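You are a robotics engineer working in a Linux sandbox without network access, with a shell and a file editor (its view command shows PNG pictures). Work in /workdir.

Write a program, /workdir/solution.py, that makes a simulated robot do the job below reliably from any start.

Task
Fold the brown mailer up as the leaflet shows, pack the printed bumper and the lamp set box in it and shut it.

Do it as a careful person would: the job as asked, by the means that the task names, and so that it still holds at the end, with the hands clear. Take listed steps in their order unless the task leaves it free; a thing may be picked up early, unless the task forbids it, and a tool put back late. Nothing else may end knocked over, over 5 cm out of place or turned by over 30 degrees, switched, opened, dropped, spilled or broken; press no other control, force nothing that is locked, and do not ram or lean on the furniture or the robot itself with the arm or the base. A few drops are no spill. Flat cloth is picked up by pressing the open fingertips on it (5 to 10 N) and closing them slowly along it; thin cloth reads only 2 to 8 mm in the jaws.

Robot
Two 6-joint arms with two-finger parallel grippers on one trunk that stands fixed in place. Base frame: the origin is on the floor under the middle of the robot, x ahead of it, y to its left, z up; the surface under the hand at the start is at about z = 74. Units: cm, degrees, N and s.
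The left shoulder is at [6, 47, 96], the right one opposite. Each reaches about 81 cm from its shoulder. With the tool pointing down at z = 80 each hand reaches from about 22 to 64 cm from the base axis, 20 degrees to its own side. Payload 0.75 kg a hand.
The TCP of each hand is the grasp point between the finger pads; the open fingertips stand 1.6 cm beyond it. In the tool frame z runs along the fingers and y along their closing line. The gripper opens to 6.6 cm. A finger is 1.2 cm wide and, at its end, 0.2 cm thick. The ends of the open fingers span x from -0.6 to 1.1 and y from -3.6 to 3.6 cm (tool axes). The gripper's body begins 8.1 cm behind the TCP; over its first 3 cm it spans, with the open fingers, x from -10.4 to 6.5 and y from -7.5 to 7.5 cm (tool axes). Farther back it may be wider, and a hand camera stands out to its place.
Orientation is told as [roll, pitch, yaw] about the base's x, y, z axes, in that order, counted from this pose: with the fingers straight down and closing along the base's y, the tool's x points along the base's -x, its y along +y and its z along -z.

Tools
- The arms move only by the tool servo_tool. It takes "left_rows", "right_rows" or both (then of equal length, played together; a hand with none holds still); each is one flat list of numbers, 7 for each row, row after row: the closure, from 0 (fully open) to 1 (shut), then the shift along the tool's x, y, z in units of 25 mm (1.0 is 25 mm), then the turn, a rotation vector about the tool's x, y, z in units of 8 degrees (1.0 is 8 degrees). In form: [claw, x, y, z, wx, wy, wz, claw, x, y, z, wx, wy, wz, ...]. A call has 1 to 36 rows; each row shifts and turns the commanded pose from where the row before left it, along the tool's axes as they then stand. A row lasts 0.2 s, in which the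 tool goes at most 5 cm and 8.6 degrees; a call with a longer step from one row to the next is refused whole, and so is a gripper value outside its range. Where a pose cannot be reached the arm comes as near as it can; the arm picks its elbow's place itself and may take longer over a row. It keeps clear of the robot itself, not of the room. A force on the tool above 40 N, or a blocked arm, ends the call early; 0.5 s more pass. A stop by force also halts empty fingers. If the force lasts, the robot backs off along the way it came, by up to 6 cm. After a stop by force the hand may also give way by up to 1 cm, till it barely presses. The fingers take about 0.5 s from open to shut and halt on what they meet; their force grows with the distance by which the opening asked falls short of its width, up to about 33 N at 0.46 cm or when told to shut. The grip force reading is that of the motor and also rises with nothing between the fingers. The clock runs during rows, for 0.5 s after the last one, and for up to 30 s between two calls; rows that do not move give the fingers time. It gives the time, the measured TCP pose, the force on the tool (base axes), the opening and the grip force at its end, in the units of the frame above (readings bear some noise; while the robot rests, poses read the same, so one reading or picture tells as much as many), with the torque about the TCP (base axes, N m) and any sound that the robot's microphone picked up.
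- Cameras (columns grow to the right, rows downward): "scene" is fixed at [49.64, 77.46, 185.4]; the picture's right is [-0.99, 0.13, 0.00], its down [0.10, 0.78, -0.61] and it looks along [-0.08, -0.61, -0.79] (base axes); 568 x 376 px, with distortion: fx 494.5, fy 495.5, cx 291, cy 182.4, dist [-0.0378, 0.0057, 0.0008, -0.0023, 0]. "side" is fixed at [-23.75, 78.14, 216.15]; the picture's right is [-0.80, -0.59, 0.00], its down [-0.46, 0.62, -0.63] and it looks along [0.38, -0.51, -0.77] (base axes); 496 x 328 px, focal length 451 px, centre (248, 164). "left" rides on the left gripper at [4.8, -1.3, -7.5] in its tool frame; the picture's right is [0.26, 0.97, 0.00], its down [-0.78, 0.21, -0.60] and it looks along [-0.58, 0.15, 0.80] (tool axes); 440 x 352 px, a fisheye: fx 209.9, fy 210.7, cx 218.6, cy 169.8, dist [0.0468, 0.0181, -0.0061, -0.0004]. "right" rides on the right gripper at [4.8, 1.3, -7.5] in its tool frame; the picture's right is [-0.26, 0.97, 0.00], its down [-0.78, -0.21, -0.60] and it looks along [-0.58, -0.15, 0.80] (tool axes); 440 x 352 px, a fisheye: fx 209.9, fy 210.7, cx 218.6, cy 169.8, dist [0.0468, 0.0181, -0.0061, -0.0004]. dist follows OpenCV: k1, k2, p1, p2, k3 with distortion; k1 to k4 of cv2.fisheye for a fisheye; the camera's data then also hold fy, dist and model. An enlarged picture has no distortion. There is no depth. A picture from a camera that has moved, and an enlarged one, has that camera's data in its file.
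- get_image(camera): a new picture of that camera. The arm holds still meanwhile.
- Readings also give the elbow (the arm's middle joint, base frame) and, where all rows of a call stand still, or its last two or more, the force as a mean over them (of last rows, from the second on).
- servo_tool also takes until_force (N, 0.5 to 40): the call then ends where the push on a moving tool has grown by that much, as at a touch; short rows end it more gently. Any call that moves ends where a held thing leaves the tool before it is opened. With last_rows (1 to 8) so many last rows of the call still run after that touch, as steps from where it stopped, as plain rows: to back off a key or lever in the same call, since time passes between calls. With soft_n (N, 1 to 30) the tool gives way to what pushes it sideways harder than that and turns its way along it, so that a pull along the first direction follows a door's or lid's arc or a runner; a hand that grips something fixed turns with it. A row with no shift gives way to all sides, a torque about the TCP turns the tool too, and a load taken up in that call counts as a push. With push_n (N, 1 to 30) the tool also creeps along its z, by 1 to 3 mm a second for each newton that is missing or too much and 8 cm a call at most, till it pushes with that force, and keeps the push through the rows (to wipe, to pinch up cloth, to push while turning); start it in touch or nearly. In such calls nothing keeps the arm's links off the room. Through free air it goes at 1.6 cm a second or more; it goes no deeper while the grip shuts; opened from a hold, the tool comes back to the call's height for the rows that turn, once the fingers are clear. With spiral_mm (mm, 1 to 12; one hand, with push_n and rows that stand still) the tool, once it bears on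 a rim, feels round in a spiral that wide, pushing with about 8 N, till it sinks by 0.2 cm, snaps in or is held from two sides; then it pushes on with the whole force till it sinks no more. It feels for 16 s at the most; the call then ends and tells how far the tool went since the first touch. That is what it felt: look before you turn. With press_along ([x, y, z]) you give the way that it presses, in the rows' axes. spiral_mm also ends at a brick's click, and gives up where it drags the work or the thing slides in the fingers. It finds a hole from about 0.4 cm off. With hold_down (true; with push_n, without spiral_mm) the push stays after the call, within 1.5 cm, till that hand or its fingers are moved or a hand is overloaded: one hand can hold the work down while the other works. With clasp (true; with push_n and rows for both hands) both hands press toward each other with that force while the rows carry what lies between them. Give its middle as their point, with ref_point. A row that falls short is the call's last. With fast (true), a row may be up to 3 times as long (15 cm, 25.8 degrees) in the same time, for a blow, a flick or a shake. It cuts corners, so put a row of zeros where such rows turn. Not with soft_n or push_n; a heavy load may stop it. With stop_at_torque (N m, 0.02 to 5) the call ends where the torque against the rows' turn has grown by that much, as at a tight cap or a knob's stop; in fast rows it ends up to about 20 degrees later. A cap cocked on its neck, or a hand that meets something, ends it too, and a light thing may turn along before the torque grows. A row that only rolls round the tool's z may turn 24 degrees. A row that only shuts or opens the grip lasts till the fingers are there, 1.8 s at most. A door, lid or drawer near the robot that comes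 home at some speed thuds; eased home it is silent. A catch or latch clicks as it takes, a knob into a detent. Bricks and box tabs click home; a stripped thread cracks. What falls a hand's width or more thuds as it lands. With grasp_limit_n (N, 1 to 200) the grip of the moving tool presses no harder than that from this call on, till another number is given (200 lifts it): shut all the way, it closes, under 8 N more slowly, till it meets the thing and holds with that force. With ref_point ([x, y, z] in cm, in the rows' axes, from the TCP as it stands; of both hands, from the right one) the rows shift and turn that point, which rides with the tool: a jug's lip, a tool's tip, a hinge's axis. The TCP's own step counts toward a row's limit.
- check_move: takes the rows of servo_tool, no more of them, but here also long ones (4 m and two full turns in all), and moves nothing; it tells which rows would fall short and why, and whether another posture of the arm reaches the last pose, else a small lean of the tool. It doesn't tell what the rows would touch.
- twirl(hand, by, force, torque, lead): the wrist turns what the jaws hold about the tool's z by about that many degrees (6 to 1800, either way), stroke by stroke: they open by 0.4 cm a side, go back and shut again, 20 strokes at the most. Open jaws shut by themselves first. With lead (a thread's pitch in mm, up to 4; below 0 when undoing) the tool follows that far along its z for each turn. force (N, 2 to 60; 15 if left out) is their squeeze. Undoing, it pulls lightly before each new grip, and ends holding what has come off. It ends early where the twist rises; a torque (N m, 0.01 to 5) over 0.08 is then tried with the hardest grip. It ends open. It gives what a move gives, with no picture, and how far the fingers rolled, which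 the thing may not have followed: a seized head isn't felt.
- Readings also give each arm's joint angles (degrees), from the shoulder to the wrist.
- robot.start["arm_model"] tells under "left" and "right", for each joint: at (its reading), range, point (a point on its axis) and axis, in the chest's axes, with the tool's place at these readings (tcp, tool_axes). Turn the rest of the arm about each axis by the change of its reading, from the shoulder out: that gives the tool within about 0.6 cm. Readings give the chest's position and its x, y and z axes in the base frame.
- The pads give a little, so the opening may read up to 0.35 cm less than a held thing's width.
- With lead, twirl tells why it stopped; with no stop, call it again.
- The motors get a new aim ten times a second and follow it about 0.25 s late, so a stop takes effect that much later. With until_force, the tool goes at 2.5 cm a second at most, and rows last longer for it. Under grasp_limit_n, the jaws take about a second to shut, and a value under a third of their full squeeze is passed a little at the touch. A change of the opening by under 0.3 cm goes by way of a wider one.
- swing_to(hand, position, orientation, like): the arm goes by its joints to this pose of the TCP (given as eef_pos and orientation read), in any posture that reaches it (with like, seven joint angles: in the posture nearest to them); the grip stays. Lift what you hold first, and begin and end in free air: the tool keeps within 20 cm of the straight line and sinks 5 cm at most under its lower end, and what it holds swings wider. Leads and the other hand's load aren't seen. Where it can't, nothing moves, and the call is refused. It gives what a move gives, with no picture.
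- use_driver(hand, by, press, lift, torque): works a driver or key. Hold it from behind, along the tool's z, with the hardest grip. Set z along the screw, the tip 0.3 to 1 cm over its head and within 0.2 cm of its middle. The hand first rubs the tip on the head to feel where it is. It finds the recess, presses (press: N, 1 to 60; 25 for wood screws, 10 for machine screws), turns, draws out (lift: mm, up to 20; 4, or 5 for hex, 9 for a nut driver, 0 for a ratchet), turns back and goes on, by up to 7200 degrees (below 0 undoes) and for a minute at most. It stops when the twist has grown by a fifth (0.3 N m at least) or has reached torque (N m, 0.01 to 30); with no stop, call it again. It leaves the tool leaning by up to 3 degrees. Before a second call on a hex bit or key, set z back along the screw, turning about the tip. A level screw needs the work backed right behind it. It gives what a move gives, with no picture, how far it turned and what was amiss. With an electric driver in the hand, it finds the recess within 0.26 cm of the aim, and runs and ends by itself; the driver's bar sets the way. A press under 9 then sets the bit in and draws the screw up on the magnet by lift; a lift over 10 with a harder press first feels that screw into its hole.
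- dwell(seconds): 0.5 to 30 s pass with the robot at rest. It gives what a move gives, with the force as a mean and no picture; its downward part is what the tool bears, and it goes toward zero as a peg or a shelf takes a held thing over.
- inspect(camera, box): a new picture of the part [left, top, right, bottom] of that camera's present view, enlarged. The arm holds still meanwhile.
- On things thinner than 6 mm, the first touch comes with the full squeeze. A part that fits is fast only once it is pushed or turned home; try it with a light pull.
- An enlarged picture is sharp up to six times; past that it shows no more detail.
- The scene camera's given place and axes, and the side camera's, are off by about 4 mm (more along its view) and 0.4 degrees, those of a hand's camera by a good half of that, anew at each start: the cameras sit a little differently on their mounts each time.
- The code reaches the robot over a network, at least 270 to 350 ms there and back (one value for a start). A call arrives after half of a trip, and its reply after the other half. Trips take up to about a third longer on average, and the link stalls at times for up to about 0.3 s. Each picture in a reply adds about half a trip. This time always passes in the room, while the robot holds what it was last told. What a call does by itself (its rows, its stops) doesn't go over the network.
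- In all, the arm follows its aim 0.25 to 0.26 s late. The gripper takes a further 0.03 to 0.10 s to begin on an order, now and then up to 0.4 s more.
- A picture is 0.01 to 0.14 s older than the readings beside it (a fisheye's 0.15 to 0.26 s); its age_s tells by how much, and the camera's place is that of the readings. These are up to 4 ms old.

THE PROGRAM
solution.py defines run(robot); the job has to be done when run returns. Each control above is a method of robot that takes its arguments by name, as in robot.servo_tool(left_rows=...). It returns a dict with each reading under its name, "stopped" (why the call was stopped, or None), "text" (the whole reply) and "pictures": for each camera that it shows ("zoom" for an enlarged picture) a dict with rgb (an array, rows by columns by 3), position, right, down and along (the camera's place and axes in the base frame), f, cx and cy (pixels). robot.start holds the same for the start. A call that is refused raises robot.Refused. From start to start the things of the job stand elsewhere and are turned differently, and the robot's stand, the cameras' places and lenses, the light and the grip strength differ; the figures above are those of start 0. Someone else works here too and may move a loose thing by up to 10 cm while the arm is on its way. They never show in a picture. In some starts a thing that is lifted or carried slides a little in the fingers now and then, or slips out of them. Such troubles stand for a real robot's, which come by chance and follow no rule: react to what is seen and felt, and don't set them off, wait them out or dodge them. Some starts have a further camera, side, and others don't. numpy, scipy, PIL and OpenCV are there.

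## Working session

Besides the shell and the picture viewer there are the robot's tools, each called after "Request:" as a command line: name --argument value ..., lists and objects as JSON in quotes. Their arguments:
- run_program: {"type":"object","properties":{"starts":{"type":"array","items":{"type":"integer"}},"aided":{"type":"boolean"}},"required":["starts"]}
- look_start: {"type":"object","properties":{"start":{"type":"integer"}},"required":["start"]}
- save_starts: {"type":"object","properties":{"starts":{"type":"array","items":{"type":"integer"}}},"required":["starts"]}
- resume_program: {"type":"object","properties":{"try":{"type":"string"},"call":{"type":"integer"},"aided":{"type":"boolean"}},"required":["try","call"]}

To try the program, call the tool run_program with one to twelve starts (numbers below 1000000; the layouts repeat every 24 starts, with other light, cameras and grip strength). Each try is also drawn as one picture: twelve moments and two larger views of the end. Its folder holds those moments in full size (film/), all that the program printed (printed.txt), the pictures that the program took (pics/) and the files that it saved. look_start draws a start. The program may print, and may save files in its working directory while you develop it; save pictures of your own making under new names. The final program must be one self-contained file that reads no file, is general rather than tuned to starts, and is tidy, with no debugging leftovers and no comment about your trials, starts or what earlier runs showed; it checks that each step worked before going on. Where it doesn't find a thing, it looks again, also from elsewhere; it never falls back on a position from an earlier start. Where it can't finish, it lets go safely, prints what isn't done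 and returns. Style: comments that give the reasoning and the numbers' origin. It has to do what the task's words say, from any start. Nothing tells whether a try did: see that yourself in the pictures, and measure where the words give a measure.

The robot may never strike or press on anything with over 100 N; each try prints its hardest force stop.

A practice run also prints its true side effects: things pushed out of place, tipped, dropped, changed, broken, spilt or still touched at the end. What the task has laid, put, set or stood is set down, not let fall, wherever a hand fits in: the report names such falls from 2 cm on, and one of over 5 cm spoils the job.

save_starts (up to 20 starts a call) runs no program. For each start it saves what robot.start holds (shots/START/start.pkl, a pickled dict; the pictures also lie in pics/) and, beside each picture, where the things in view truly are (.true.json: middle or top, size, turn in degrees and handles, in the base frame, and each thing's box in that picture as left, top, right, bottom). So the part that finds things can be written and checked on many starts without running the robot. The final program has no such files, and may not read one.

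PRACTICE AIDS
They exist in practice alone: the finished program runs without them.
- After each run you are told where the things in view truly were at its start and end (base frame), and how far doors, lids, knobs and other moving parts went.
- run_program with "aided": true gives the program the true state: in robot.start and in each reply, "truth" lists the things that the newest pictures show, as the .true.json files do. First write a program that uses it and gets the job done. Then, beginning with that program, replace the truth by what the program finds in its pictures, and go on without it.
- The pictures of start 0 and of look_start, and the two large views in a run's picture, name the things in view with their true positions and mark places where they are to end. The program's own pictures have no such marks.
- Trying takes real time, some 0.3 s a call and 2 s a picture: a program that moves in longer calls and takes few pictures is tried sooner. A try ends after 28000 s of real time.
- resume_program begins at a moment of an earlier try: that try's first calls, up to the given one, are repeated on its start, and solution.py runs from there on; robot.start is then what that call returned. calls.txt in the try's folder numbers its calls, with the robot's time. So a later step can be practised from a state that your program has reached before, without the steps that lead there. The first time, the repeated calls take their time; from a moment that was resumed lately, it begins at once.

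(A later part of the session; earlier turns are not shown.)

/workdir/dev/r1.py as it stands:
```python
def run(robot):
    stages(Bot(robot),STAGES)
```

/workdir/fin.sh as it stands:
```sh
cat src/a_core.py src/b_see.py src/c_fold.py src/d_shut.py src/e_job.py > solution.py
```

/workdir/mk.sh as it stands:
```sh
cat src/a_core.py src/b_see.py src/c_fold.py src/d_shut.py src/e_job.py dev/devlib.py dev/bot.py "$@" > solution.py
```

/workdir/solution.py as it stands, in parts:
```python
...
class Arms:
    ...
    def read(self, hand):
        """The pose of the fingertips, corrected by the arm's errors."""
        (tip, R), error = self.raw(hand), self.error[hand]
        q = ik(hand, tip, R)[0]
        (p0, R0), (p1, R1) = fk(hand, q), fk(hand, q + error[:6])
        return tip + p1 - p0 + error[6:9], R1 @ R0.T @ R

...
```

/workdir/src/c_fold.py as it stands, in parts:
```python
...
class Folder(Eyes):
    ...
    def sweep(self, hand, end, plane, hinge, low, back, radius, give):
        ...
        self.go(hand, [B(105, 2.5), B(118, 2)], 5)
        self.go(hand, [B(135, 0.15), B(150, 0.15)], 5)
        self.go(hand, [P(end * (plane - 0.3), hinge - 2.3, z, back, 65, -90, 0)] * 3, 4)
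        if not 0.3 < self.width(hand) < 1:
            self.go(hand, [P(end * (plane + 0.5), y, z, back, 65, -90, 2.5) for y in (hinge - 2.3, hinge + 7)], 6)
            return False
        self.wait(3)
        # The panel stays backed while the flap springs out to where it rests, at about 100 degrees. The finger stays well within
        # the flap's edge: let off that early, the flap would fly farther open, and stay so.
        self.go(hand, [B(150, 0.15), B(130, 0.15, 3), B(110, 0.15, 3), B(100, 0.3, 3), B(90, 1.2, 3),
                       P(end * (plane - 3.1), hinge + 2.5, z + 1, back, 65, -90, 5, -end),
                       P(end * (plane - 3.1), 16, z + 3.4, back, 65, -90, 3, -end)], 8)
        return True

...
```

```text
truly, parts that move: brown mailer front wall turns from 90 (shut) to 0 (open) degrees: 0 at the start, -0.1 to 138.7 on the way, 89 at the end; brown mailer right front ear turns from 90 (shut) to 0 (open) degrees: -0 at the start, -5.5 to 172 on the way, 89.5 at the end; brown mailer left front ear turns from 90 (shut) to 0 (open) degrees: -0 at the start, -39.7 to 172 on the way, 89.5 at the end; brown mailer right lid wing turns from 90 (shut) to 0 (open) degrees: 0 at the start, 0 to 172 on the way, 100.4 at the end; brown mailer right back ear turns from 90 (shut) to 0 (open) degrees: 0 at the start, -20.5 to 172 on the way, 89.5 at the end; brown mailer right outer wall turns from 90 (shut) to 0 (open) degrees: -0 at the start, -5.1 to 90.5 on the way, 89.6 at the end; brown mailer right inner wall turns from 90 (shut) to 0 (open) degrees: -0 at the start, -0 to 108.4 on the way, 96 at the end; brown mailer left outer wall turns from 90 (shut) to 0 (open) degrees: -0 at the start, -0 to 90.9 on the way, 89.6 at the end

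start 93: the program ran to its end; ended at 923 s after 461 calls; force stops 0; side effects: none; picture: runs/077_start93/film.png
truly, at the start (base frame, cm): brown mailer middle [34.4, 7.7, 74.1], turned -93.0 degrees; printed bumper middle [42.8, 48.3, 74.8], turned 20.0 degrees; brown mailer inside top [34.8, 7.7, 74.3], turned -93.0 degrees; lamp set box middle [38.8, -25.7, 74.9], turned -124.0 degrees; brown mailer left inner wall middle [35.2, 25.8, 74.1], turned to -0.0 degrees (shut 90.0, open 0.0); brown mailer left wall top middle [35.1, 22.7, 74.1], turned to -0.0 degrees (shut 90.0, open 0.0); brown mailer left back ear middle [42.8, 18.0, 74.1], turned to 0.0 degrees (shut 90.0, open 0.0); brown mailer left outer wall middle [34.9, 19.4, 74.1], turned to -0.0 degrees (shut 90.0, open 0.0); brown mailer left lid wing middle [50.8, 16.7, 74.1], turned to 0.0 degrees (shut 90.0, open 0.0); brown mailer right wall top middle [33.7, -7.3, 74.1], turned to -0.0 degrees (shut 90.0, open 0.0); brown mailer right outer wall middle [33.8, -4.0, 74.1], turned to -0.0 degrees (shut 90.0, open 0.0); brown mailer right inner wall middle [33.5, -10.4, 74.1], turned to -0.0 degrees (shut 90.0, open 0.0); brown mailer right back ear middle [41.8, -3.4, 74.1], turned to 0.0 degrees (shut 90.0, open 0.0); brown mailer right front ear middle [26.0, -2.7, 74.1], turned to -0.0 degrees (shut 90.0, open 0.0); brown mailer left front ear middle [27.0, 18.8, 74.1], turned to -0.0 degrees (shut 90.0, open 0.0); brown mailer right lid wing middle [49.9, -2.9, 74.1], turned to 0.0 degrees (shut 90.0, open 0.0)
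truly, at the end (base frame, cm): brown mailer middle [37.7, -0.6, 74.1], turned -88.0 degrees; printed bumper middle [36.1, -0.2, 75.1], turned -93.0 degrees; brown mailer inside top [38.1, -0.6, 74.3], turned -88.0 degrees; lamp set box middle [39.8, -2.7, 75.2], turned -85.0 degrees; brown mailer left wall top middle [37.5, 7.9, 80.0], turned to 87.2 degrees (shut 90.0, open 0.0); brown mailer left outer wall middle [37.5, 8.3, 77.1], turned to 89.5 degrees (shut 90.0, open 0.0); brown mailer right wall top middle [37.9, -9.1, 80.0], turned to 87.3 degrees (shut 90.0, open 0.0); brown mailer left inner wall middle [37.5, 7.5, 77.2], turned to 92.1 degrees (shut 90.0, open 0.0); brown mailer left lid wing middle [37.6, 7.1, 77.6], turned to 91.4 degrees (shut 90.0, open 0.0); brown mailer right outer wall middle [38.0, -9.4, 77.1], turned to 89.5 degrees (shut 90.0, open 0.0); brown mailer right inner wall middle [37.9, -8.7, 77.2], turned to 92.0 degrees (shut 90.0, open 0.0); brown mailer right lid wing middle [38.0, -7.9, 77.6], turned to 99.6 degrees (shut 90.0, open 0.0); brown mailer lid middle [37.7, -0.6, 79.7], turned to 91.3 degrees (shut 90.0, open 0.0); brown mailer tuck flap middle [32.8, -0.7, 76.9], turned to 88.2 degrees (shut 90.0, open 0.0); brown mailer front wall middle [32.5, -0.7, 77.0], turned to 89.0 degrees (shut 90.0, open 0.0); brown mailer back wall middle [42.8, -0.4, 77.1], turned to 91.3 degrees (shut 90.0, open 0.0)
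truly, parts that move: brown mailer left inner wall turns from 90 (shut) to 0 (open) degrees: -0 at the start, -0.1 to 98.8 on the way, 92.1 at the end; brown mailer left wall top turns from 90 (shut) to 0 (open) degrees: -0 at the start, -2.4 to 102.5 on the way, 87.2 at the end; brown mailer left back ear turns from 90 (shut) to 0 (open) degrees: 0 at the start, -75.1 to 172 on the way, 89.5 at the end; brown mailer left outer wall turns from 90 (shut) to 0 (open) degrees: -0 at the start, -0 to 90.9 on the way, 89.5 at the end; brown mailer left lid wing turns from 90 (shut) to 0 (open) degrees: 0 at the start, 0 to 172 on the way, 91.4 at the end; brown mailer right wall top turns from 90 (shut) to 0 (open) degrees: -0 at the start, -1.5 to 101.8 on the way, 87.3 at the end; brown mailer right outer wall turns from 90 (shut) to 0 (open) degrees: -0 at the start, -9.4 to 90.5 on the way, 89.5 at the end; brown mailer right inner wall turns from 90 (shut) to 0 (open) degrees: -0 at the start, -0 to 99.8 on the way, 92 at the end
```

```bash
cd /workdir; for d in runs/077_*; do echo "${d:9} $(grep -E 'MODE|DONE|UNFIN' $d/log.txt | tr '\n' ' ') $(grep -B1 'MARK fold_lid' $d/log.txt | grep -oE ' B[0-9]+|[LR]w[0-9]+' | tr '\n' ' ') > $(grep STATE $d/log.txt | tail -1 | grep -oE '( B| F|[LR]w|lid|tuck)[0-9]+' | tr '\n' ' ')"; done
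```

```text
start102 DONE   B83 Lw93 Rw100  >  B91  F89 Lw93 Rw100 lid91 tuck88 
start55 DONE   B82 Lw93 Rw100  >  B91  F89 Lw93 Rw100 lid91 tuck88 
start61 DONE   B82 Lw91 Rw100  >  B91  F88 Lw91 Rw100 lid91 tuck88 
start75 DONE   B82 Lw91 Rw100  >  B91  F89 Lw91 Rw100 lid91 tuck88 
start76 DONE   B82 Lw92 Rw100  >  B91  F87 Lw92 Rw100 lid91 tuck88 
start77 DONE   B83 Lw91 Rw96  >  B91  F89 Lw91 Rw96 lid91 tuck88 
start80 DONE   B82 Lw90 Rw100  >  B91  F89 Lw90 Rw100 lid91 tuck88 
start81 DONE   B82 Lw92 Rw100  >  B91  F89 Lw92 Rw100 lid91 tuck88 
start83 DONE   B83 Lw95 Rw96  >  B91  F89 Lw95 Rw96 lid91 tuck88 
start86 DONE   B82 Lw92 Rw100  >  B91  F83 Lw92 Rw100 lid91 tuck88 
start91 DONE   B82 Lw93 Rw101  >  B91  F89 Lw93 Rw100 lid91 tuck88 
start93 DONE   B83 Lw91 Rw100  >  B91  F89 Lw91 Rw100 lid91 tuck88 
```

```bash
cd /workdir && python3 - <<'E'
p='src/c_fold.py'; s=open(p).read()
s=s.replace("        # the flap's edge: let off that early, the flap would fly farther open, and stay so.\n","        # the flap's edge, since a flap that slips off it early ends some 20 degrees too open.\n")
open(p,'w').write(s)
E
mkdir -p old/077 && cp src/*.py old/077/ && sh mk.sh dev/r1.py && python3 dev/mock.py 6 | tail -3; sh fin.sh && python3 -c "import ast;ast.parse(open('solution.py').read())" && wc solution.py && awk 'length>140' solution.py | wc -l; grep -nE "open\(|truth|pickle|print\(" solution.py; md5sum solution.py
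```

```text
223 roll:17   HH 2.0 cam/rail@0/2
 1398 10900 77687 solution.py
0
1260:    def reopen(self, hand):
1360:                self.reopen('left')
1395:            print(f'Stopped: {trouble}. Not done: ' + '; '.join(name for name, _ in steps[i:]) + '.')
1398:    print('The mailer is folded, packed and shut.')
68a045286e448b21fa23ec1e9b96f30d  solution.py
```

Request:
run_program --starts '[120,121,122,123,124,125,126,127,128,129,130,131]'

```text
start 120: the program ran to its end; ended at 887 s after 433 calls; force stops 0; side effects: none; picture: runs/078_start120/film.png
truly, at the start (base frame, cm): brown mailer middle [40.6, -0.1, 74.1], turned -122.0 degrees; printed bumper middle [41.0, 29.3, 74.8], turned 50.0 degrees; brown mailer inside top [40.9, -0.3, 74.3], turned -122.0 degrees; lamp set box middle [45.5, -32.8, 74.9], turned -176.0 degrees; brown mailer left front ear middle [39.5, 13.2, 74.1], turned to -0.0 degrees (shut 90.0, open 0.0); brown mailer right wall top middle [32.7, -12.8, 74.1], turned to -0.0 degrees (shut 90.0, open 0.0); brown mailer right outer wall middle [34.4, -10.0, 74.1], turned to -0.0 degrees (shut 90.0, open 0.0); brown mailer right inner wall middle [31.0, -15.5, 74.1], turned to -0.0 degrees (shut 90.0, open 0.0); brown mailer right back ear middle [41.6, -13.4, 74.1], turned to 0.0 degrees (shut 90.0, open 0.0); brown mailer right front ear middle [28.2, -5.0, 74.1], turned to -0.0 degrees (shut 90.0, open 0.0); brown mailer left wall top middle [48.5, 12.7, 74.1], turned to -0.0 degrees (shut 90.0, open 0.0); brown mailer left outer wall middle [46.8, 9.9, 74.1], turned to -0.0 degrees (shut 90.0, open 0.0); brown mailer left inner wall middle [50.1, 15.3, 74.1], turned to -0.0 degrees (shut 90.0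, open 0.0); brown mailer front wall middle [33.8, 4.2, 74.1], turned to 0.0 degrees (shut 90.0, open 0.0); brown mailer back wall middle [47.4, -4.3, 74.1], turned to -0.0 degrees (shut 90.0, open 0.0); brown mailer right lid wing middle [49.0, -16.8, 74.1], turned to 0.0 degrees (shut 90.0, open 0.0)
truly, at the end (base frame, cm): brown mailer middle [37.4, -0.7, 74.1], turned -90.0 degrees; printed bumper middle [35.8, -0.3, 75.1], turned -92.0 degrees; brown mailer inside top [37.8, -0.7, 74.3], turned -90.0 degrees; lamp set box middle [39.5, -3.2, 75.2], turned -90.0 degrees; brown mailer left wall top middle [37.4, 7.8, 80.0], turned to 81.5 degrees (shut 90.0, open 0.0); brown mailer left outer wall middle [37.4, 8.1, 77.1], turned to 89.6 degrees (shut 90.0, open 0.0); brown mailer left inner wall middle [37.4, 7.4, 77.2], turned to 97.7 degrees (shut 90.0, open 0.0); brown mailer left lid wing middle [37.5, 6.9, 77.6], turned to 92.2 degrees (shut 90.0, open 0.0); brown mailer right wall top middle [37.5, -9.3, 80.0], turned to 82.1 degrees (shut 90.0, open 0.0); brown mailer right outer wall middle [37.5, -9.6, 77.1], turned to 89.6 degrees (shut 90.0, open 0.0); brown mailer right inner wall middle [37.5, -8.9, 77.2], turned to 97.1 degrees (shut 90.0, open 0.0); brown mailer right lid wing middle [37.6, -8.1, 77.6], turned to 99.8 degrees (shut 90.0, open 0.0); brown mailer lid middle [37.4, -0.7, 79.7], turned to 91.4 degrees (shut 90.0, open 0.0); brown mailer tuck flap middle [32.5, -0.8, 76.9], turned to 88.2 degrees (shut 90.0, open 0.0); brown mailer front wall middle [32.2, -0.8, 77.0], turned to 89.0 degrees (shut 90.0, open 0.0); brown mailer back wall middle [42.5, -0.7, 77.1], turned to 91.3 degrees (shut 90.0, open 0.0)
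truly, parts that move: brown mailer left front ear turns from 90 (shut) to 0 (open) degrees: -0 at the start, -37.9 to 172 on the way, 89.5 at the end; brown mailer right wall top turns from 90 (shut) to 0 (open) degrees: -0 at the start, -1.4 to 97.6 on the way, 82.1 at the end; brown mailer right outer wall turns from 90 (shut) to 0 (open) degrees: -0 at the start, -7.4 to 90.5 on the way, 89.6 at the end; brown mailer right inner wall turns from 90 (shut) to 0 (open) degrees: -0 at the start, -0 to 108.8 on the way, 97.1 at the end; brown mailer right back ear turns from 90 (shut) to 0 (open) degrees: 0 at the start, -24.6 to 172 on the way, 89.6 at the end; brown mailer right front ear turns from 90 (shut) to 0 (open) degrees: -0 at the start, -6.5 to 172 on the way, 89.5 at the end; brown mailer left wall top turns from 90 (shut) to 0 (open) degrees: -0 at the start, -3.2 to 100.1 on the way, 81.5 at the end; brown mailer left outer wall turns from 90 (shut) to 0 (open) degrees: -0 at the start, -0 to 90.8 on the way, 89.6 at the end
The mailer is folded, packed and shut.

start 121: the program ran to its end; ended at 899 s after 453 calls; force stops 0; side effects: none; picture: runs/078_start121/film.png
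truly, at the start (base frame, cm): brown mailer middle [35.4, -9.5, 74.1], turned -71.0 degrees; printed bumper middle [38.8, 18.7, 74.8], turned -49.0 degrees; brown mailer inside top [35.8, -9.4, 74.3], turned -71.0 degrees; lamp set box middle [40.6, -42.3, 74.9], turned -35.0 degrees; brown mailer right inner wall middle [41.4, -26.6, 74.1], turned to -0.0 degrees (shut 90.0, open 0.0); brown mailer right wall top middle [40.3, -23.7, 74.1], turned to -0.0 degrees (shut 90.0, open 0.0); brown mailer right front ear middle [31.5, -22.3, 74.1], turned to -0.0 degrees (shut 90.0, open 0.0); brown mailer right outer wall middle [39.3, -20.6, 74.1], turned to -0.0 degrees (shut 90.0, open 0.0); brown mailer right back ear middle [46.4, -17.0, 74.1], turned to 0.0 degrees (shut 90.0, open 0.0); brown mailer left wall top middle [30.4, 4.6, 74.1], turned to -0.0 degrees (shut 90.0, open 0.0); brown mailer left outer wall middle [31.5, 1.6, 74.1], turned to -0.0 degrees (shut 90.0, open 0.0); brown mailer left inner wall middle [29.4, 7.6, 74.1], turned to -0.0 degrees (shut 90.0, open 0.0); brown mailer left front ear middle [24.4, -2.0, 74.1], turned to -0.0 degrees (shut 90.0, open 0.0); brown mailer left back ear middle [39.3, 3.2, 74.1], turned to 0.0 degrees (shut 90.0, open 0.0); brown mailer front wall middle [27.8, -12.2, 74.1], turned to 0.0 degrees (shut 90.0, open 0.0); brown mailer right lid wing middle [53.7, -13.5, 74.1], turned to 0.0 degrees (shut 90.0, open 0.0)
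truly, at the end (base frame, cm): brown mailer middle [38.1, -0.6, 74.1], turned -88.0 degrees; printed bumper middle [36.4, -0.6, 75.1], turned -90.0 degrees; brown mailer inside top [38.5, -0.6, 74.3], turned -88.0 degrees; lamp set box middle [40.3, -2.7, 75.2], turned 91.0 degrees; brown mailer left wall top middle [37.8, 7.9, 80.0], turned to 80.4 degrees (shut 90.0, open 0.0); brown mailer left outer wall middle [37.8, 8.2, 77.1], turned to 89.6 degrees (shut 90.0, open 0.0); brown mailer left inner wall middle [37.8, 7.5, 77.2], turned to 98.8 degrees (shut 90.0, open 0.0); brown mailer right wall top middle [38.4, -9.2, 80.0], turned to 80.2 degrees (shut 90.0, open 0.0); brown mailer left lid wing middle [37.9, 7.0, 77.6], turned to 92.2 degrees (shut 90.0, open 0.0); brown mailer right outer wall middle [38.4, -9.5, 77.1], turned to 89.6 degrees (shut 90.0, open 0.0); brown mailer right inner wall middle [38.4, -8.8, 77.2], turned to 99.0 degrees (shut 90.0, open 0.0); brown mailer right lid wing middle [38.5, -8.0, 77.6], turned to 99.6 degrees (shut 90.0, open 0.0); brown mailer lid middle [38.1, -0.6, 79.7], turned to 91.3 degrees (shut 90.0, open 0.0); brown mailer tuck flap middle [33.2, -0.8, 76.9], turned to 88.2 degrees (shut 90.0, open 0.0); brown mailer front wall middle [32.9, -0.9, 77.0], turned to 89.0 degrees (shut 90.0, open 0.0); beadlock ring middle [35.5, 37.5, 74.3], turned -90.0 degrees
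truly, parts that move: brown mailer right inner wall turns from 90 (shut) to 0 (open) degrees: -0 at the start, -0 to 108.8 on the way, 99 at the end; brown mailer right wall top turns from 90 (shut) to 0 (open) degrees: -0 at the start, -1 to 92.2 on the way, 80.2 at the end; brown mailer right front ear turns from 90 (shut) to 0 (open) degrees: -0 at the start, -6.6 to 172 on the way, 89.6 at the end; brown mailer right outer wall turns from 90 (shut) to 0 (open) degrees: -0 at the start, -7.4 to 91 on the way, 89.6 at the end; brown mailer right back ear turns from 90 (shut) to 0 (open) degrees: 0 at the start, -20.4 to 172 on the way, 89.9 at the end; brown mailer left wall top turns from 90 (shut) to 0 (open) degrees: -0 at the start, -0.9 to 92 on the way, 80.4 at the end; brown mailer left outer wall turns from 90 (shut) to 0 (open) degrees: -0 at the start, -0 to 90.7 on the way, 89.6 at the end; brown mailer left inner wall turns from 90 (shut) to 0 (open) degrees: -0 at the start, -0 to 108.9 on the way, 98.8 at the end
The mailer is folded, packed and shut.

start 122: the program ran to its end; ended at 947 s after 457 calls; force stops 0; side effects: none; picture: runs/078_start122/film.png
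truly, at the start (base frame, cm): brown mailer middle [38.2, -2.9, 74.1], turned -58.0 degrees; printed bumper middle [42.0, 29.7, 74.8], turned -71.0 degrees; brown mailer inside top [38.5, -2.7, 74.3], turned -58.0 degrees; lamp set box middle [54.5, -30.9, 74.9], turned -32.0 degrees; brown mailer right front ear middle [37.1, -16.2, 74.1], turned to -0.0 degrees (shut 90.0, open 0.0); brown mailer front wall middle [31.4, -7.1, 74.1], turned to 0.0 degrees (shut 90.0, open 0.0); brown mailer right outer wall middle [44.4, -12.9, 74.1], turned to -0.0 degrees (shut 90.0, open 0.0); brown mailer right wall top middle [46.1, -15.6, 74.1], turned to -0.0 degrees (shut 90.0, open 0.0); brown mailer left wall top middle [30.3, 9.9, 74.1], turned to -0.0 degrees (shut 90.0, open 0.0); brown mailer left outer wall middle [32.0, 7.1, 74.1], turned to -0.0 degrees (shut 90.0, open 0.0); brown mailer left inner wall middle [28.7, 12.6, 74.1], turned to -0.0 degrees (shut 90.0, open 0.0); brown mailer right inner wall middle [47.7, -18.3, 74.1], turned to -0.0 degrees (shut 90.0, open 0.0); brown mailer left front ear middle [25.8, 2.1, 74.1], turned to -0.0 degrees (shut 90.0, open 0.0); brown mailer right back ear middle [50.6, -7.9, 74.1], turned to 0.0 degrees (shut 90.0, open 0.0); brown mailer back wall middle [45.1, 1.4, 74.1], turned to -0.0 degrees (shut 90.0, open 0.0); brown mailer left back ear middle [39.3, 10.4, 74.1], turned to 0.0 degrees (shut 90.0, open 0.0)
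truly, at the end (base frame, cm): brown mailer middle [37.6, -0.6, 74.1], turned -89.0 degrees; printed bumper middle [35.9, -0.7, 75.1], turned -92.0 degrees; brown mailer inside top [38.0, -0.6, 74.3], turned -89.0 degrees; lamp set box middle [39.9, -3.0, 75.2], turned 90.0 degrees; brown mailer left wall top middle [37.4, 7.9, 80.0], turned to 82.9 degrees (shut 90.0, open 0.0); brown mailer left outer wall middle [37.4, 8.2, 77.1], turned to 89.6 degrees (shut 90.0, open 0.0); brown mailer right wall top middle [37.8, -9.2, 80.0], turned to 81.7 degrees (shut 90.0, open 0.0); brown mailer left inner wall middle [37.4, 7.5, 77.2], turned to 96.3 degrees (shut 90.0, open 0.0); brown mailer left lid wing middle [37.5, 6.9, 77.6], turned to 94.7 degrees (shut 90.0, open 0.0); brown mailer right outer wall middle [37.8, -9.5, 77.1], turned to 89.6 degrees (shut 90.0, open 0.0); brown mailer right inner wall middle [37.8, -8.8, 77.2], turned to 97.5 degrees (shut 90.0, open 0.0); brown mailer right lid wing middle [37.9, -8.1, 77.6], turned to 95.5 degrees (shut 90.0, open 0.0); brown mailer lid middle [37.6, -0.6, 79.7], turned to 91.3 degrees (shut 90.0, open 0.0); brown mailer tuck flap middle [32.7, -0.8, 76.9], turned to 88.2 degrees (shut 90.0, open 0.0); brown mailer front wall middle [32.4, -0.8, 77.0], turned to 89.0 degrees (shut 90.0, open 0.0); beadlock ring middle [40.5, 42.5, 74.3], turned -90.0 degrees
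truly, parts that move: brown mailer right front ear turns from 90 (shut) to 0 (open) degrees: -0 at the start, -5.9 to 172 on the way, 89.5 at the end; brown mailer front wall turns from 90 (shut) to 0 (open) degrees: 0 at the start, 0 to 138.9 on the way, 89 at the end; brown mailer right outer wall turns from 90 (shut) to 0 (open) degrees: -0 at the start, -5.4 to 91.4 on the way, 89.6 at the end; brown mailer right wall top turns from 90 (shut) to 0 (open) degrees: -0 at the start, -0.6 to 94.6 on the way, 81.7 at the end; brown mailer left wall top turns from 90 (shut) to 0 (open) degrees: -0 at the start, -0.8 to 99.8 on the way, 82.9 at the end; brown mailer left outer wall turns from 90 (shut) to 0 (open) degrees: -0 at the start, -0.1 to 90.8 on the way, 89.6 at the end; brown mailer left inner wall turns from 90 (shut) to 0 (open) degrees: -0 at the start, -0 to 110.1 on the way, 96.3 at the end; brown mailer right inner wall turns from 90 (shut) to 0 (open) degrees: -0 at the start, -0.1 to 108.3 on the way, 97.5 at the end
The mailer is folded, packed and shut.

start 123: the program ran to its end; ended at 892 s after 455 calls; force stops 0; side effects: none; picture: runs/078_start123/film.png
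truly, at the start (base frame, cm): brown mailer middle [38.5, 1.7, 74.1], turned -55.0 degrees; printed bumper middle [32.6, 30.7, 74.8], turned 170.0 degrees; brown mailer inside top [38.8, 1.9, 74.3], turned -55.0 degrees; lamp set box middle [45.3, -28.2, 74.9], turned 13.0 degrees; brown mailer left back ear middle [38.9, 15.0, 74.1], turned to 0.0 degrees (shut 90.0, open 0.0); brown mailer left inner wall middle [28.2, 16.6, 74.1], turned to -0.0 degrees (shut 90.0, open 0.0); brown mailer left wall top middle [30.0, 14.0, 74.1], turned to -0.0 degrees (shut 90.0, open 0.0); brown mailer right front ear middle [38.1, -11.7, 74.1], turned to -0.0 degrees (shut 90.0, open 0.0); brown mailer left lid wing middle [46.1, 18.8, 74.1], turned to 0.0 degrees (shut 90.0, open 0.0); brown mailer left outer wall middle [31.8, 11.3, 74.1], turned to -0.0 degrees (shut 90.0, open 0.0); brown mailer front wall middle [31.9, -2.9, 74.1], turned to 0.0 degrees (shut 90.0, open 0.0); brown mailer right outer wall middle [45.2, -8.0, 74.1], turned to -0.0 degrees (shut 90.0, open 0.0); brown mailer right wall top middle [47.0, -10.7, 74.1], turned to -0.0 degrees (shut 90.0, open 0.0); brown mailer back wall middle [45.1, 6.2, 74.1], turned to -0.0 degrees (shut 90.0, open 0.0); brown mailer right inner wall middle [48.8, -13.3, 74.1], turned to -0.0 degrees (shut 90.0, open 0.0); brown mailer left front ear middle [25.9, 6.0, 74.1], turned to -0.0 degrees (shut 90.0, open 0.0)
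truly, at the end (base frame, cm): brown mailer middle [37.5, -0.7, 74.1], turned -88.0 degrees; printed bumper middle [35.9, -0.5, 75.1], turned 85.0 degrees; lamp set box middle [39.8, -2.7, 75.2], turned 92.0 degrees; brown mailer left wall top middle [37.3, 7.9, 80.0], turned to 83.5 degrees (shut 90.0, open 0.0); brown mailer left outer wall middle [37.3, 8.2, 77.1], turned to 89.5 degrees (shut 90.0, open 0.0); brown mailer left inner wall middle [37.3, 7.5, 77.2], turned to 95.7 degrees (shut 90.0, open 0.0); brown mailer left lid wing middle [37.4, 6.9, 77.6], turned to 94.3 degrees (shut 90.0, open 0.0); brown mailer right wall top middle [37.8, -9.2, 80.0], turned to 84.4 degrees (shut 90.0, open 0.0); brown mailer right outer wall middle [37.8, -9.5, 77.1], turned to 89.6 degrees (shut 90.0, open 0.0); brown mailer right inner wall middle [37.8, -8.8, 77.2], turned to 94.9 degrees (shut 90.0, open 0.0); brown mailer right lid wing middle [37.8, -8.0, 77.6], turned to 99.6 degrees (shut 90.0, open 0.0); brown mailer lid middle [37.6, -0.6, 79.7], turned to 91.3 degrees (shut 90.0, open 0.0); brown mailer tuck flap middle [32.7, -0.8, 76.9], turned to 88.2 degrees (shut 90.0, open 0.0); brown mailer front wall middle [32.3, -0.8, 77.0], turned to 87.6 degrees (shut 90.0, open 0.0); brown mailer back wall middle [42.6, -0.5, 77.1], turned to 91.3 degrees (shut 90.0, open 0.0); beadlock ring middle [35.5, 47.5, 74.3], turned -90.0 degrees
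truly, parts that move: brown mailer left back ear turns from 90 (shut) to 0 (open) degrees: 0 at the start, -74 to 172 on the way, 89.5 at the end; brown mailer left inner wall turns from 90 (shut) to 0 (open) degrees: -0 at the start, -0 to 99 on the way, 95.7 at the end; brown mailer left wall top turns from 90 (shut) to 0 (open) degrees: -0 at the start, -0 to 99.4 on the way, 83.5 at the end; brown mailer right front ear turns from 90 (shut) to 0 (open) degrees: -0 at the start, -5.6 to 172 on the way, 89.6 at the end; brown mailer left lid wing turns from 90 (shut) to 0 (open) degrees: 0 at the start, 0 to 172 on the way, 94.3 at the end; brown mailer left outer wall turns from 90 (shut) to 0 (open) degrees: -0 at the start, -0 to 90.8 on the way, 89.5 at the end; brown mailer front wall turns from 90 (shut) to 0 (open) degrees: 0 at the start, 0 to 138.8 on the way, 87.6 at the end; brown mailer right outer wall turns from 90 (shut) to 0 (open) degrees: -0 at the start, -6.6 to 90.7 on the way, 89.6 at the end
The mailer is folded, packed and shut.

start 124: the program ran to its end; ended at 967 s after 478 calls; force stops 0; side effects: none; picture: runs/078_start124/film.png
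truly, at the start (base frame, cm): brown mailer middle [38.9, 5.5, 74.1], turned -26.0 degrees; printed bumper middle [23.0, 27.3, 74.8], turned -154.0 degrees; brown mailer inside top [39.0, 5.8, 74.3], turned -26.0 degrees; lamp set box middle [37.7, -29.6, 74.9], turned 47.0 degrees; brown mailer left back ear middle [32.7, 17.3, 74.1], turned to 0.0 degrees (shut 90.0, open 0.0); brown mailer left outer wall middle [28.3, 10.6, 74.1], turned to -0.0 degrees (shut 90.0, open 0.0); brown mailer left wall top middle [25.4, 12.1, 74.1], turned to -0.0 degrees (shut 90.0, open 0.0); brown mailer left inner wall middle [22.6, 13.5, 74.1], turned to -0.0 degrees (shut 90.0, open 0.0); brown mailer back wall middle [42.4, 12.7, 74.1], turned to -0.0 degrees (shut 90.0, open 0.0); brown mailer left lid wing middle [37.1, 24.1, 74.1], turned to 0.0 degrees (shut 90.0, open 0.0); brown mailer left front ear middle [25.7, 3.1, 74.1], turned to -0.0 degrees (shut 90.0, open 0.0); brown mailer lid middle [45.9, 19.8, 74.1], turned to -0.0 degrees (shut 90.0, open 0.0); brown mailer front wall middle [35.3, -1.7, 74.1], turned to 0.0 degrees (shut 90.0, open 0.0); brown mailer right back ear middle [52.0, 7.8, 74.1], turned to 0.0 degrees (shut 90.0, open 0.0); brown mailer tuck flap middle [49.2, 26.5, 74.1], turned to -0.0 degrees (shut 90.0, open 0.0); brown mailer right outer wall middle [49.4, 0.3, 74.1], turned to -0.0 degrees (shut 90.0, open 0.0)
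truly, at the end (base frame, cm): brown mailer middle [38.0, -0.3, 74.1], turned -89.0 degrees; printed bumper middle [36.2, -0.3, 75.1], turned 89.0 degrees; brown mailer inside top [38.4, -0.2, 74.3], turned -89.0 degrees; brown mailer left wall top middle [38.0, 8.3, 80.0], turned to 85.0 degrees (shut 90.0, open 0.0); brown mailer left outer wall middle [38.0, 8.6, 77.1], turned to 89.5 degrees (shut 90.0, open 0.0); brown mailer left inner wall middle [38.0, 7.9, 77.2], turned to 94.2 degrees (shut 90.0, open 0.0); brown mailer left lid wing middle [38.1, 7.3, 77.6], turned to 93.6 degrees (shut 90.0, open 0.0); brown mailer right wall top middle [38.1, -8.8, 80.0], turned to 85.5 degrees (shut 90.0, open 0.0); brown mailer right outer wall middle [38.1, -9.1, 77.1], turned to 89.5 degrees (shut 90.0, open 0.0); brown mailer right inner wall middle [38.1, -8.4, 77.2], turned to 93.8 degrees (shut 90.0, open 0.0); brown mailer right lid wing middle [38.2, -7.6, 77.6], turned to 99.7 degrees (shut 90.0, open 0.0); brown mailer lid middle [38.1, -0.2, 79.7], turned to 91.3 degrees (shut 90.0, open 0.0); brown mailer tuck flap middle [33.1, -0.3, 76.9], turned to 88.2 degrees (shut 90.0, open 0.0); brown mailer front wall middle [32.8, -0.3, 77.0], turned to 89.0 degrees (shut 90.0, open 0.0); brown mailer back wall middle [43.1, -0.2, 77.1], turned to 91.3 degrees (shut 90.0, open 0.0); front rim half middle [40.0, 47.5, 75.3], turned -75.0 degrees
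truly, parts that move: brown mailer left back ear turns from 90 (shut) to 0 (open) degrees: 0 at the start, -72.9 to 172 on the way, 89.5 at the end; brown mailer left outer wall turns from 90 (shut) to 0 (open) degrees: -0 at the start, -0.1 to 90.7 on the way, 89.5 at the end; brown mailer left wall top turns from 90 (shut) to 0 (open) degrees: -0 at the start, -0.9 to 98 on the way, 85 at the end; brown mailer left inner wall turns from 90 (shut) to 0 (open) degrees: -0 at the start, -0 to 102.7 on the way, 94.2 at the end; brown mailer back wall turns from 90 (shut) to 0 (open) degrees: -0 at the start, -0 to 146.2 on the way, 91.3 at the end; brown mailer left lid wing turns from 90 (shut) to 0 (open) degrees: 0 at the start, 0 to 172 on the way, 93.6 at the end; brown mailer left front ear turns from 90 (shut) to 0 (open) degrees: -0 at the start, -39.3 to 172 on the way, 89.5 at the end; brown mailer lid turns from 90 (shut) to 0 (open) degrees: -0 at the start, -56.9 to 91.4 on the way, 91.3 at the end
The mailer is folded, packed and shut.

start 125: the program ran to its end; ended at 895 s after 448 calls; force stops 0; side effects: none; picture: runs/078_start125/film.png
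truly, at the start (base frame, cm): brown mailer middle [37.4, -5.8, 74.1], turned -104.0 degrees; printed bumper middle [51.5, 25.8, 74.8], turned -1.0 degrees; brown mailer inside top [37.8, -5.9, 74.3], turned -104.0 degrees; lamp set box middle [46.0, -27.3, 74.9], turned -160.0 degrees; brown mailer left inner wall middle [41.9, 11.8, 74.1], turned to -0.0 degrees (shut 90.0, open 0.0); brown mailer right inner wall middle [32.9, -23.4, 74.1], turned to -0.0 degrees (shut 90.0, open 0.0); brown mailer right wall top middle [33.7, -20.3, 74.1], turned to -0.0 degrees (shut 90.0, open 0.0); brown mailer left wall top middle [41.1, 8.7, 74.1], turned to -0.0 degrees (shut 90.0, open 0.0); brown mailer right outer wall middle [34.5, -17.2, 74.1], turned to -0.0 degrees (shut 90.0, open 0.0); brown mailer left outer wall middle [40.3, 5.6, 74.1], turned to -0.0 degrees (shut 90.0, open 0.0); brown mailer left front ear middle [32.4, 6.6, 74.1], turned to -0.0 degrees (shut 90.0, open 0.0); brown mailer right back ear middle [42.4, -18.2, 74.1], turned to 0.0 degrees (shut 90.0, open 0.0); brown mailer right front ear middle [27.1, -14.2, 74.1], turned to -0.0 degrees (shut 90.0, open 0.0); brown mailer left back ear middle [47.7, 2.6, 74.1], turned to 0.0 degrees (shut 90.0, open 0.0); brown mailer right lid wing middle [50.4, -19.3, 74.1], turned to 0.0 degrees (shut 90.0, open 0.0); brown mailer back wall middle [45.2, -7.8, 74.1], turned to -0.0 degrees (shut 90.0, open 0.0)
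truly, at the end (base frame, cm): brown mailer middle [38.4, -0.5, 74.1], turned -88.0 degrees; printed bumper middle [36.9, -0.6, 75.1], turned -90.0 degrees; brown mailer inside top [38.8, -0.4, 74.3], turned -88.0 degrees; lamp set box middle [40.4, -2.5, 75.2], turned -91.0 degrees; brown mailer left wall top middle [38.2, 8.1, 80.0], turned to 86.5 degrees (shut 90.0, open 0.0); brown mailer left outer wall middle [38.2, 8.4, 77.1], turned to 89.5 degrees (shut 90.0, open 0.0); brown mailer right wall top middle [38.7, -9.0, 80.0], turned to 86.8 degrees (shut 90.0, open 0.0); brown mailer left inner wall middle [38.2, 7.7, 77.2], turned to 92.8 degrees (shut 90.0, open 0.0); brown mailer left front ear middle [34.9, 8.0, 77.1], turned to 89.5 degrees (shut 90.0, open 0.0); brown mailer left lid wing middle [38.3, 7.2, 77.6], turned to 92.3 degrees (shut 90.0, open 0.0); brown mailer right front ear middle [35.5, -9.0, 77.1], turned to 89.8 degrees (shut 90.0, open 0.0); brown mailer right outer wall middle [38.7, -9.3, 77.1], turned to 89.5 degrees (shut 90.0, open 0.0); brown mailer right inner wall middle [38.7, -8.6, 77.2], turned to 92.5 degrees (shut 90.0, open 0.0); brown mailer lid middle [38.4, -0.5, 79.7], turned to 91.4 degrees (shut 90.0, open 0.0); brown mailer tuck flap middle [33.5, -0.6, 76.9], turned to 88.0 degrees (shut 90.0, open 0.0); brown mailer front wall middle [32.9, -0.6, 77.0], turned to 83.5 degrees (shut 90.0, open 0.0)
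truly, parts that move: brown mailer left inner wall turns from 90 (shut) to 0 (open) degrees: -0 at the start, -0 to 108.5 on the way, 92.8 at the end; brown mailer right inner wall turns from 90 (shut) to 0 (open) degrees: -0 at the start, -0 to 106.3 on the way, 92.5 at the end; brown mailer right wall top turns from 90 (shut) to 0 (open) degrees: -0 at the start, -0.5 to 100.8 on the way, 86.8 at the end; brown mailer left wall top turns from 90 (shut) to 0 (open) degrees: -0 at the start, -0 to 102.5 on the way, 86.5 at the end; brown mailer right outer wall turns from 90 (shut) to 0 (open) degrees: -0 at the start, -9.1 to 90.7 on the way, 89.5 at the end; brown mailer left outer wall turns from 90 (shut) to 0 (open) degrees: -0 at the start, -0.1 to 90.9 on the way, 89.5 at the end; brown mailer left front ear turns from 90 (shut) to 0 (open) degrees: -0 at the start, -39.6 to 172 on the way, 89.5 at the end; brown mailer right back ear turns from 90 (shut) to 0 (open) degrees: 0 at the start, -25.9 to 172 on the way, 91.2 at the end
The mailer is folded, packed and shut.

start 126: the program ran to its end; ended at 898 s after 444 calls; force stops 0; side effects: none; picture: runs/078_start126/film.png
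truly, at the start (base frame, cm): brown mailer middle [37.9, 1.3, 74.1], turned -96.0 degrees; printed bumper middle [34.1, 37.4, 74.8], turned 142.0 degrees; brown mailer inside top [38.3, 1.2, 74.3], turned -96.0 degrees; lamp set box middle [33.4, -26.6, 74.9], turned -78.0 degrees; brown mailer right wall top middle [36.3, -13.6, 74.1], turned to -0.0 degrees (shut 90.0, open 0.0); brown mailer right inner wall middle [36.0, -16.7, 74.1], turned to -0.0 degrees (shut 90.0, open 0.0); brown mailer right outer wall middle [36.7, -10.4, 74.1], turned to -0.0 degrees (shut 90.0, open 0.0); brown mailer right back ear middle [44.6, -10.2, 74.1], turned to 0.0 degrees (shut 90.0, open 0.0); brown mailer right front ear middle [28.9, -8.6, 74.1], turned to -0.0 degrees (shut 90.0, open 0.0); brown mailer right lid wing middle [52.8, -10.1, 74.1], turned to 0.0 degrees (shut 90.0, open 0.0); brown mailer back wall middle [45.9, 0.5, 74.1], turned to -0.0 degrees (shut 90.0, open 0.0); brown mailer left inner wall middle [39.7, 19.3, 74.1], turned to -0.0 degrees (shut 90.0, open 0.0); brown mailer left wall top middle [39.4, 16.2, 74.1], turned to -0.0 degrees (shut 90.0, open 0.0); brown mailer left outer wall middle [39.1, 13.0, 74.1], turned to -0.0 degrees (shut 90.0, open 0.0); brown mailer front wall middle [29.9, 2.1, 74.1], turned to 0.0 degrees (shut 90.0, open 0.0); brown mailer left front ear middle [31.1, 12.8, 74.1], turned to -0.0 degrees (shut 90.0, open 0.0)
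truly, at the end (base frame, cm): brown mailer middle [37.5, -0.6, 74.1], turned -90.0 degrees; printed bumper middle [35.9, -0.7, 75.1], turned 86.0 degrees; brown mailer left wall top middle [37.4, 7.9, 80.0], turned to 80.9 degrees (shut 90.0, open 0.0); brown mailer left outer wall middle [37.4, 8.3, 77.1], turned to 89.6 degrees (shut 90.0, open 0.0); brown mailer right wall top middle [37.5, -9.1, 80.0], turned to 82.0 degrees (shut 90.0, open 0.0); brown mailer left inner wall middle [37.4, 7.5, 77.2], turned to 98.3 degrees (shut 90.0, open 0.0); brown mailer right outer wall middle [37.5, -9.4, 77.1], turned to 89.6 degrees (shut 90.0, open 0.0); brown mailer right inner wall middle [37.5, -8.7, 77.2], turned to 97.2 degrees (shut 90.0, open 0.0); brown mailer right lid wing middle [37.6, -7.9, 77.6], turned to 100.0 degrees (shut 90.0, open 0.0); brown mailer lid middle [37.5, -0.6, 79.7], turned to 91.3 degrees (shut 90.0, open 0.0); brown mailer tuck flap middle [32.6, -0.6, 76.9], turned to 88.2 degrees (shut 90.0, open 0.0); brown mailer front wall middle [32.3, -0.6, 77.0], turned to 89.0 degrees (shut 90.0, open 0.0); brown mailer back wall middle [42.6, -0.6, 77.1], turned to 91.3 degrees (shut 90.0, open 0.0); beadlock ring middle [35.5, 52.5, 74.3], turned -90.0 degrees; front rim half middle [45.0, 52.5, 75.3], turned -75.0 degrees; centre cap middle [27.5, 54.5, 74.5], turned -90.0 degrees
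truly, parts that move: brown mailer right wall top turns from 90 (shut) to 0 (open) degrees: -0 at the start, -0.6 to 102.6 on the way, 82 at the end; brown mailer right inner wall turns from 90 (shut) to 0 (open) degrees: -0 at the start, -0 to 100.1 on the way, 97.2 at the end; brown mailer right outer wall turns from 90 (shut) to 0 (open) degrees: -0 at the start, -9.3 to 90.5 on the way, 89.6 at the end; brown mailer right back ear turns from 90 (shut) to 0 (open) degrees: 0 at the start, -24.8 to 172 on the way, 89.8 at the end; brown mailer right front ear turns from 90 (shut) to 0 (open) degrees: -0 at the start, -6.5 to 172 on the way, 89.5 at the end; brown mailer right lid wing turns from 90 (shut) to 0 (open) degrees: 0 at the start, 0 to 172 on the way, 100 at the end; brown mailer back wall turns from 90 (shut) to 0 (open) degrees: -0 at the start, -0.1 to 146.7 on the way, 91.3 at the end; brown mailer left inner wall turns from 90 (shut) to 0 (open) degrees: -0 at the start, -0 to 108.7 on the way, 98.3 at the end
The mailer is folded, packed and shut.

start 127: the program ran to its end; ended at 899 s after 442 calls; force stops 0; side effects: none; picture: runs/078_start127/film.png
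truly, at the start (base frame, cm): brown mailer middle [35.4, 0.2, 74.1], turned -77.0 degrees; printed bumper middle [50.4, 33.4, 74.8], turned 136.0 degrees; brown mailer inside top [35.8, 0.2, 74.3], turned -77.0 degrees; lamp set box middle [35.5, -34.4, 74.9], turned -30.0 degrees; brown mailer right inner wall middle [39.5, -17.5, 74.1], turned to -0.0 degrees (shut 90.0, open 0.0); brown mailer right wall top middle [38.8, -14.4, 74.1], turned to -0.0 degrees (shut 90.0, open 0.0); brown mailer right outer wall middle [38.1, -11.3, 74.1], turned to -0.0 degrees (shut 90.0, open 0.0); brown mailer right front ear middle [30.1, -12.1, 74.1], turned to -0.0 degrees (shut 90.0, open 0.0); brown mailer right back ear middle [45.6, -8.5, 74.1], turned to 0.0 degrees (shut 90.0, open 0.0); brown mailer left inner wall middle [31.4, 17.8, 74.1], turned to -0.0 degrees (shut 90.0, open 0.0); brown mailer left wall top middle [32.1, 14.8, 74.1], turned to -0.0 degrees (shut 90.0, open 0.0); brown mailer left back ear middle [40.7, 12.4, 74.1], turned to 0.0 degrees (shut 90.0, open 0.0); brown mailer left outer wall middle [32.8, 11.6, 74.1], turned to -0.0 degrees (shut 90.0, open 0.0); brown mailer left lid wing middle [48.8, 13.3, 74.1], turned to 0.0 degrees (shut 90.0, open 0.0); brown mailer front wall middle [27.6, -1.6, 74.1], turned to 0.0 degrees (shut 90.0, open 0.0); brown mailer left front ear middle [25.3, 8.8, 74.1], turned to -0.0 degrees (shut 90.0, open 0.0)
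truly, at the end (base frame, cm): brown mailer middle [38.2, -0.6, 74.1], turned -88.0 degrees; printed bumper middle [36.4, -0.9, 75.1], turned 90.0 degrees; brown mailer inside top [38.6, -0.5, 74.3], turned -88.0 degrees; lamp set box middle [40.4, -2.8, 75.2], turned 90.0 degrees; brown mailer left wall top middle [37.8, 8.0, 80.0], turned to 81.4 degrees (shut 90.0, open 0.0); brown mailer left outer wall middle [37.8, 8.3, 77.1], turned to 89.6 degrees (shut 90.0, open 0.0); brown mailer right wall top middle [38.5, -9.1, 80.0], turned to 81.7 degrees (shut 90.0, open 0.0); brown mailer left inner wall middle [37.8, 7.6, 77.2], turned to 97.8 degrees (shut 90.0, open 0.0); brown mailer left lid wing middle [37.9, 7.0, 77.6], turned to 93.0 degrees (shut 90.0, open 0.0); brown mailer right outer wall middle [38.5, -9.4, 77.1], turned to 89.6 degrees (shut 90.0, open 0.0); brown mailer right inner wall middle [38.5, -8.7, 77.2], turned to 97.5 degrees (shut 90.0, open 0.0); brown mailer right lid wing middle [38.6, -7.9, 77.6], turned to 100.1 degrees (shut 90.0, open 0.0); brown mailer lid middle [38.2, -0.6, 79.7], turned to 91.3 degrees (shut 90.0, open 0.0); brown mailer back wall middle [43.2, -0.3, 77.1], turned to 91.3 degrees (shut 90.0, open 0.0); brown mailer tuck flap middle [33.3, -0.8, 76.9], turned to 88.2 degrees (shut 90.0, open 0.0); brown mailer front wall middle [33.0, -0.8, 77.0], turned to 89.0 degrees (shut 90.0, open 0.0)
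truly, parts that move: brown mailer right inner wall turns from 90 (shut) to 0 (open) degrees: -0 at the start, -0.5 to 110 on the way, 97.5 at the end; brown mailer right wall top turns from 90 (shut) to 0 (open) degrees: -0 at the start, -0.7 to 97.1 on the way, 81.7 at the end; brown mailer right outer wall turns from 90 (shut) to 0 (open) degrees: -0 at the start, -8.2 to 90.5 on the way, 89.6 at the end; brown mailer right front ear turns from 90 (shut) to 0 (open) degrees: -0 at the start, -5.7 to 172 on the way, 89.5 at the end; brown mailer right back ear turns from 90 (shut) to 0 (open) degrees: 0 at the start, -22.7 to 172 on the way, 89.9 at the end; brown mailer left inner wall turns from 90 (shut) to 0 (open) degrees: -0 at the start, -0 to 110.8 on the way, 97.8 at the end; brown mailer left wall top turns from 90 (shut) to 0 (open) degrees: -0 at the start, -0.9 to 101.8 on the way, 81.4 at the end; brown mailer left back ear turns from 90 (shut) to 0 (open) degrees: 0 at the start, -74.8 to 172 on the way, 89.5 at the end
The mailer is folded, packed and shut.

start 128: the program ran to its end; ended at 918 s after 476 calls; force stops 0; side effects: none; picture: runs/078_start128/film.png
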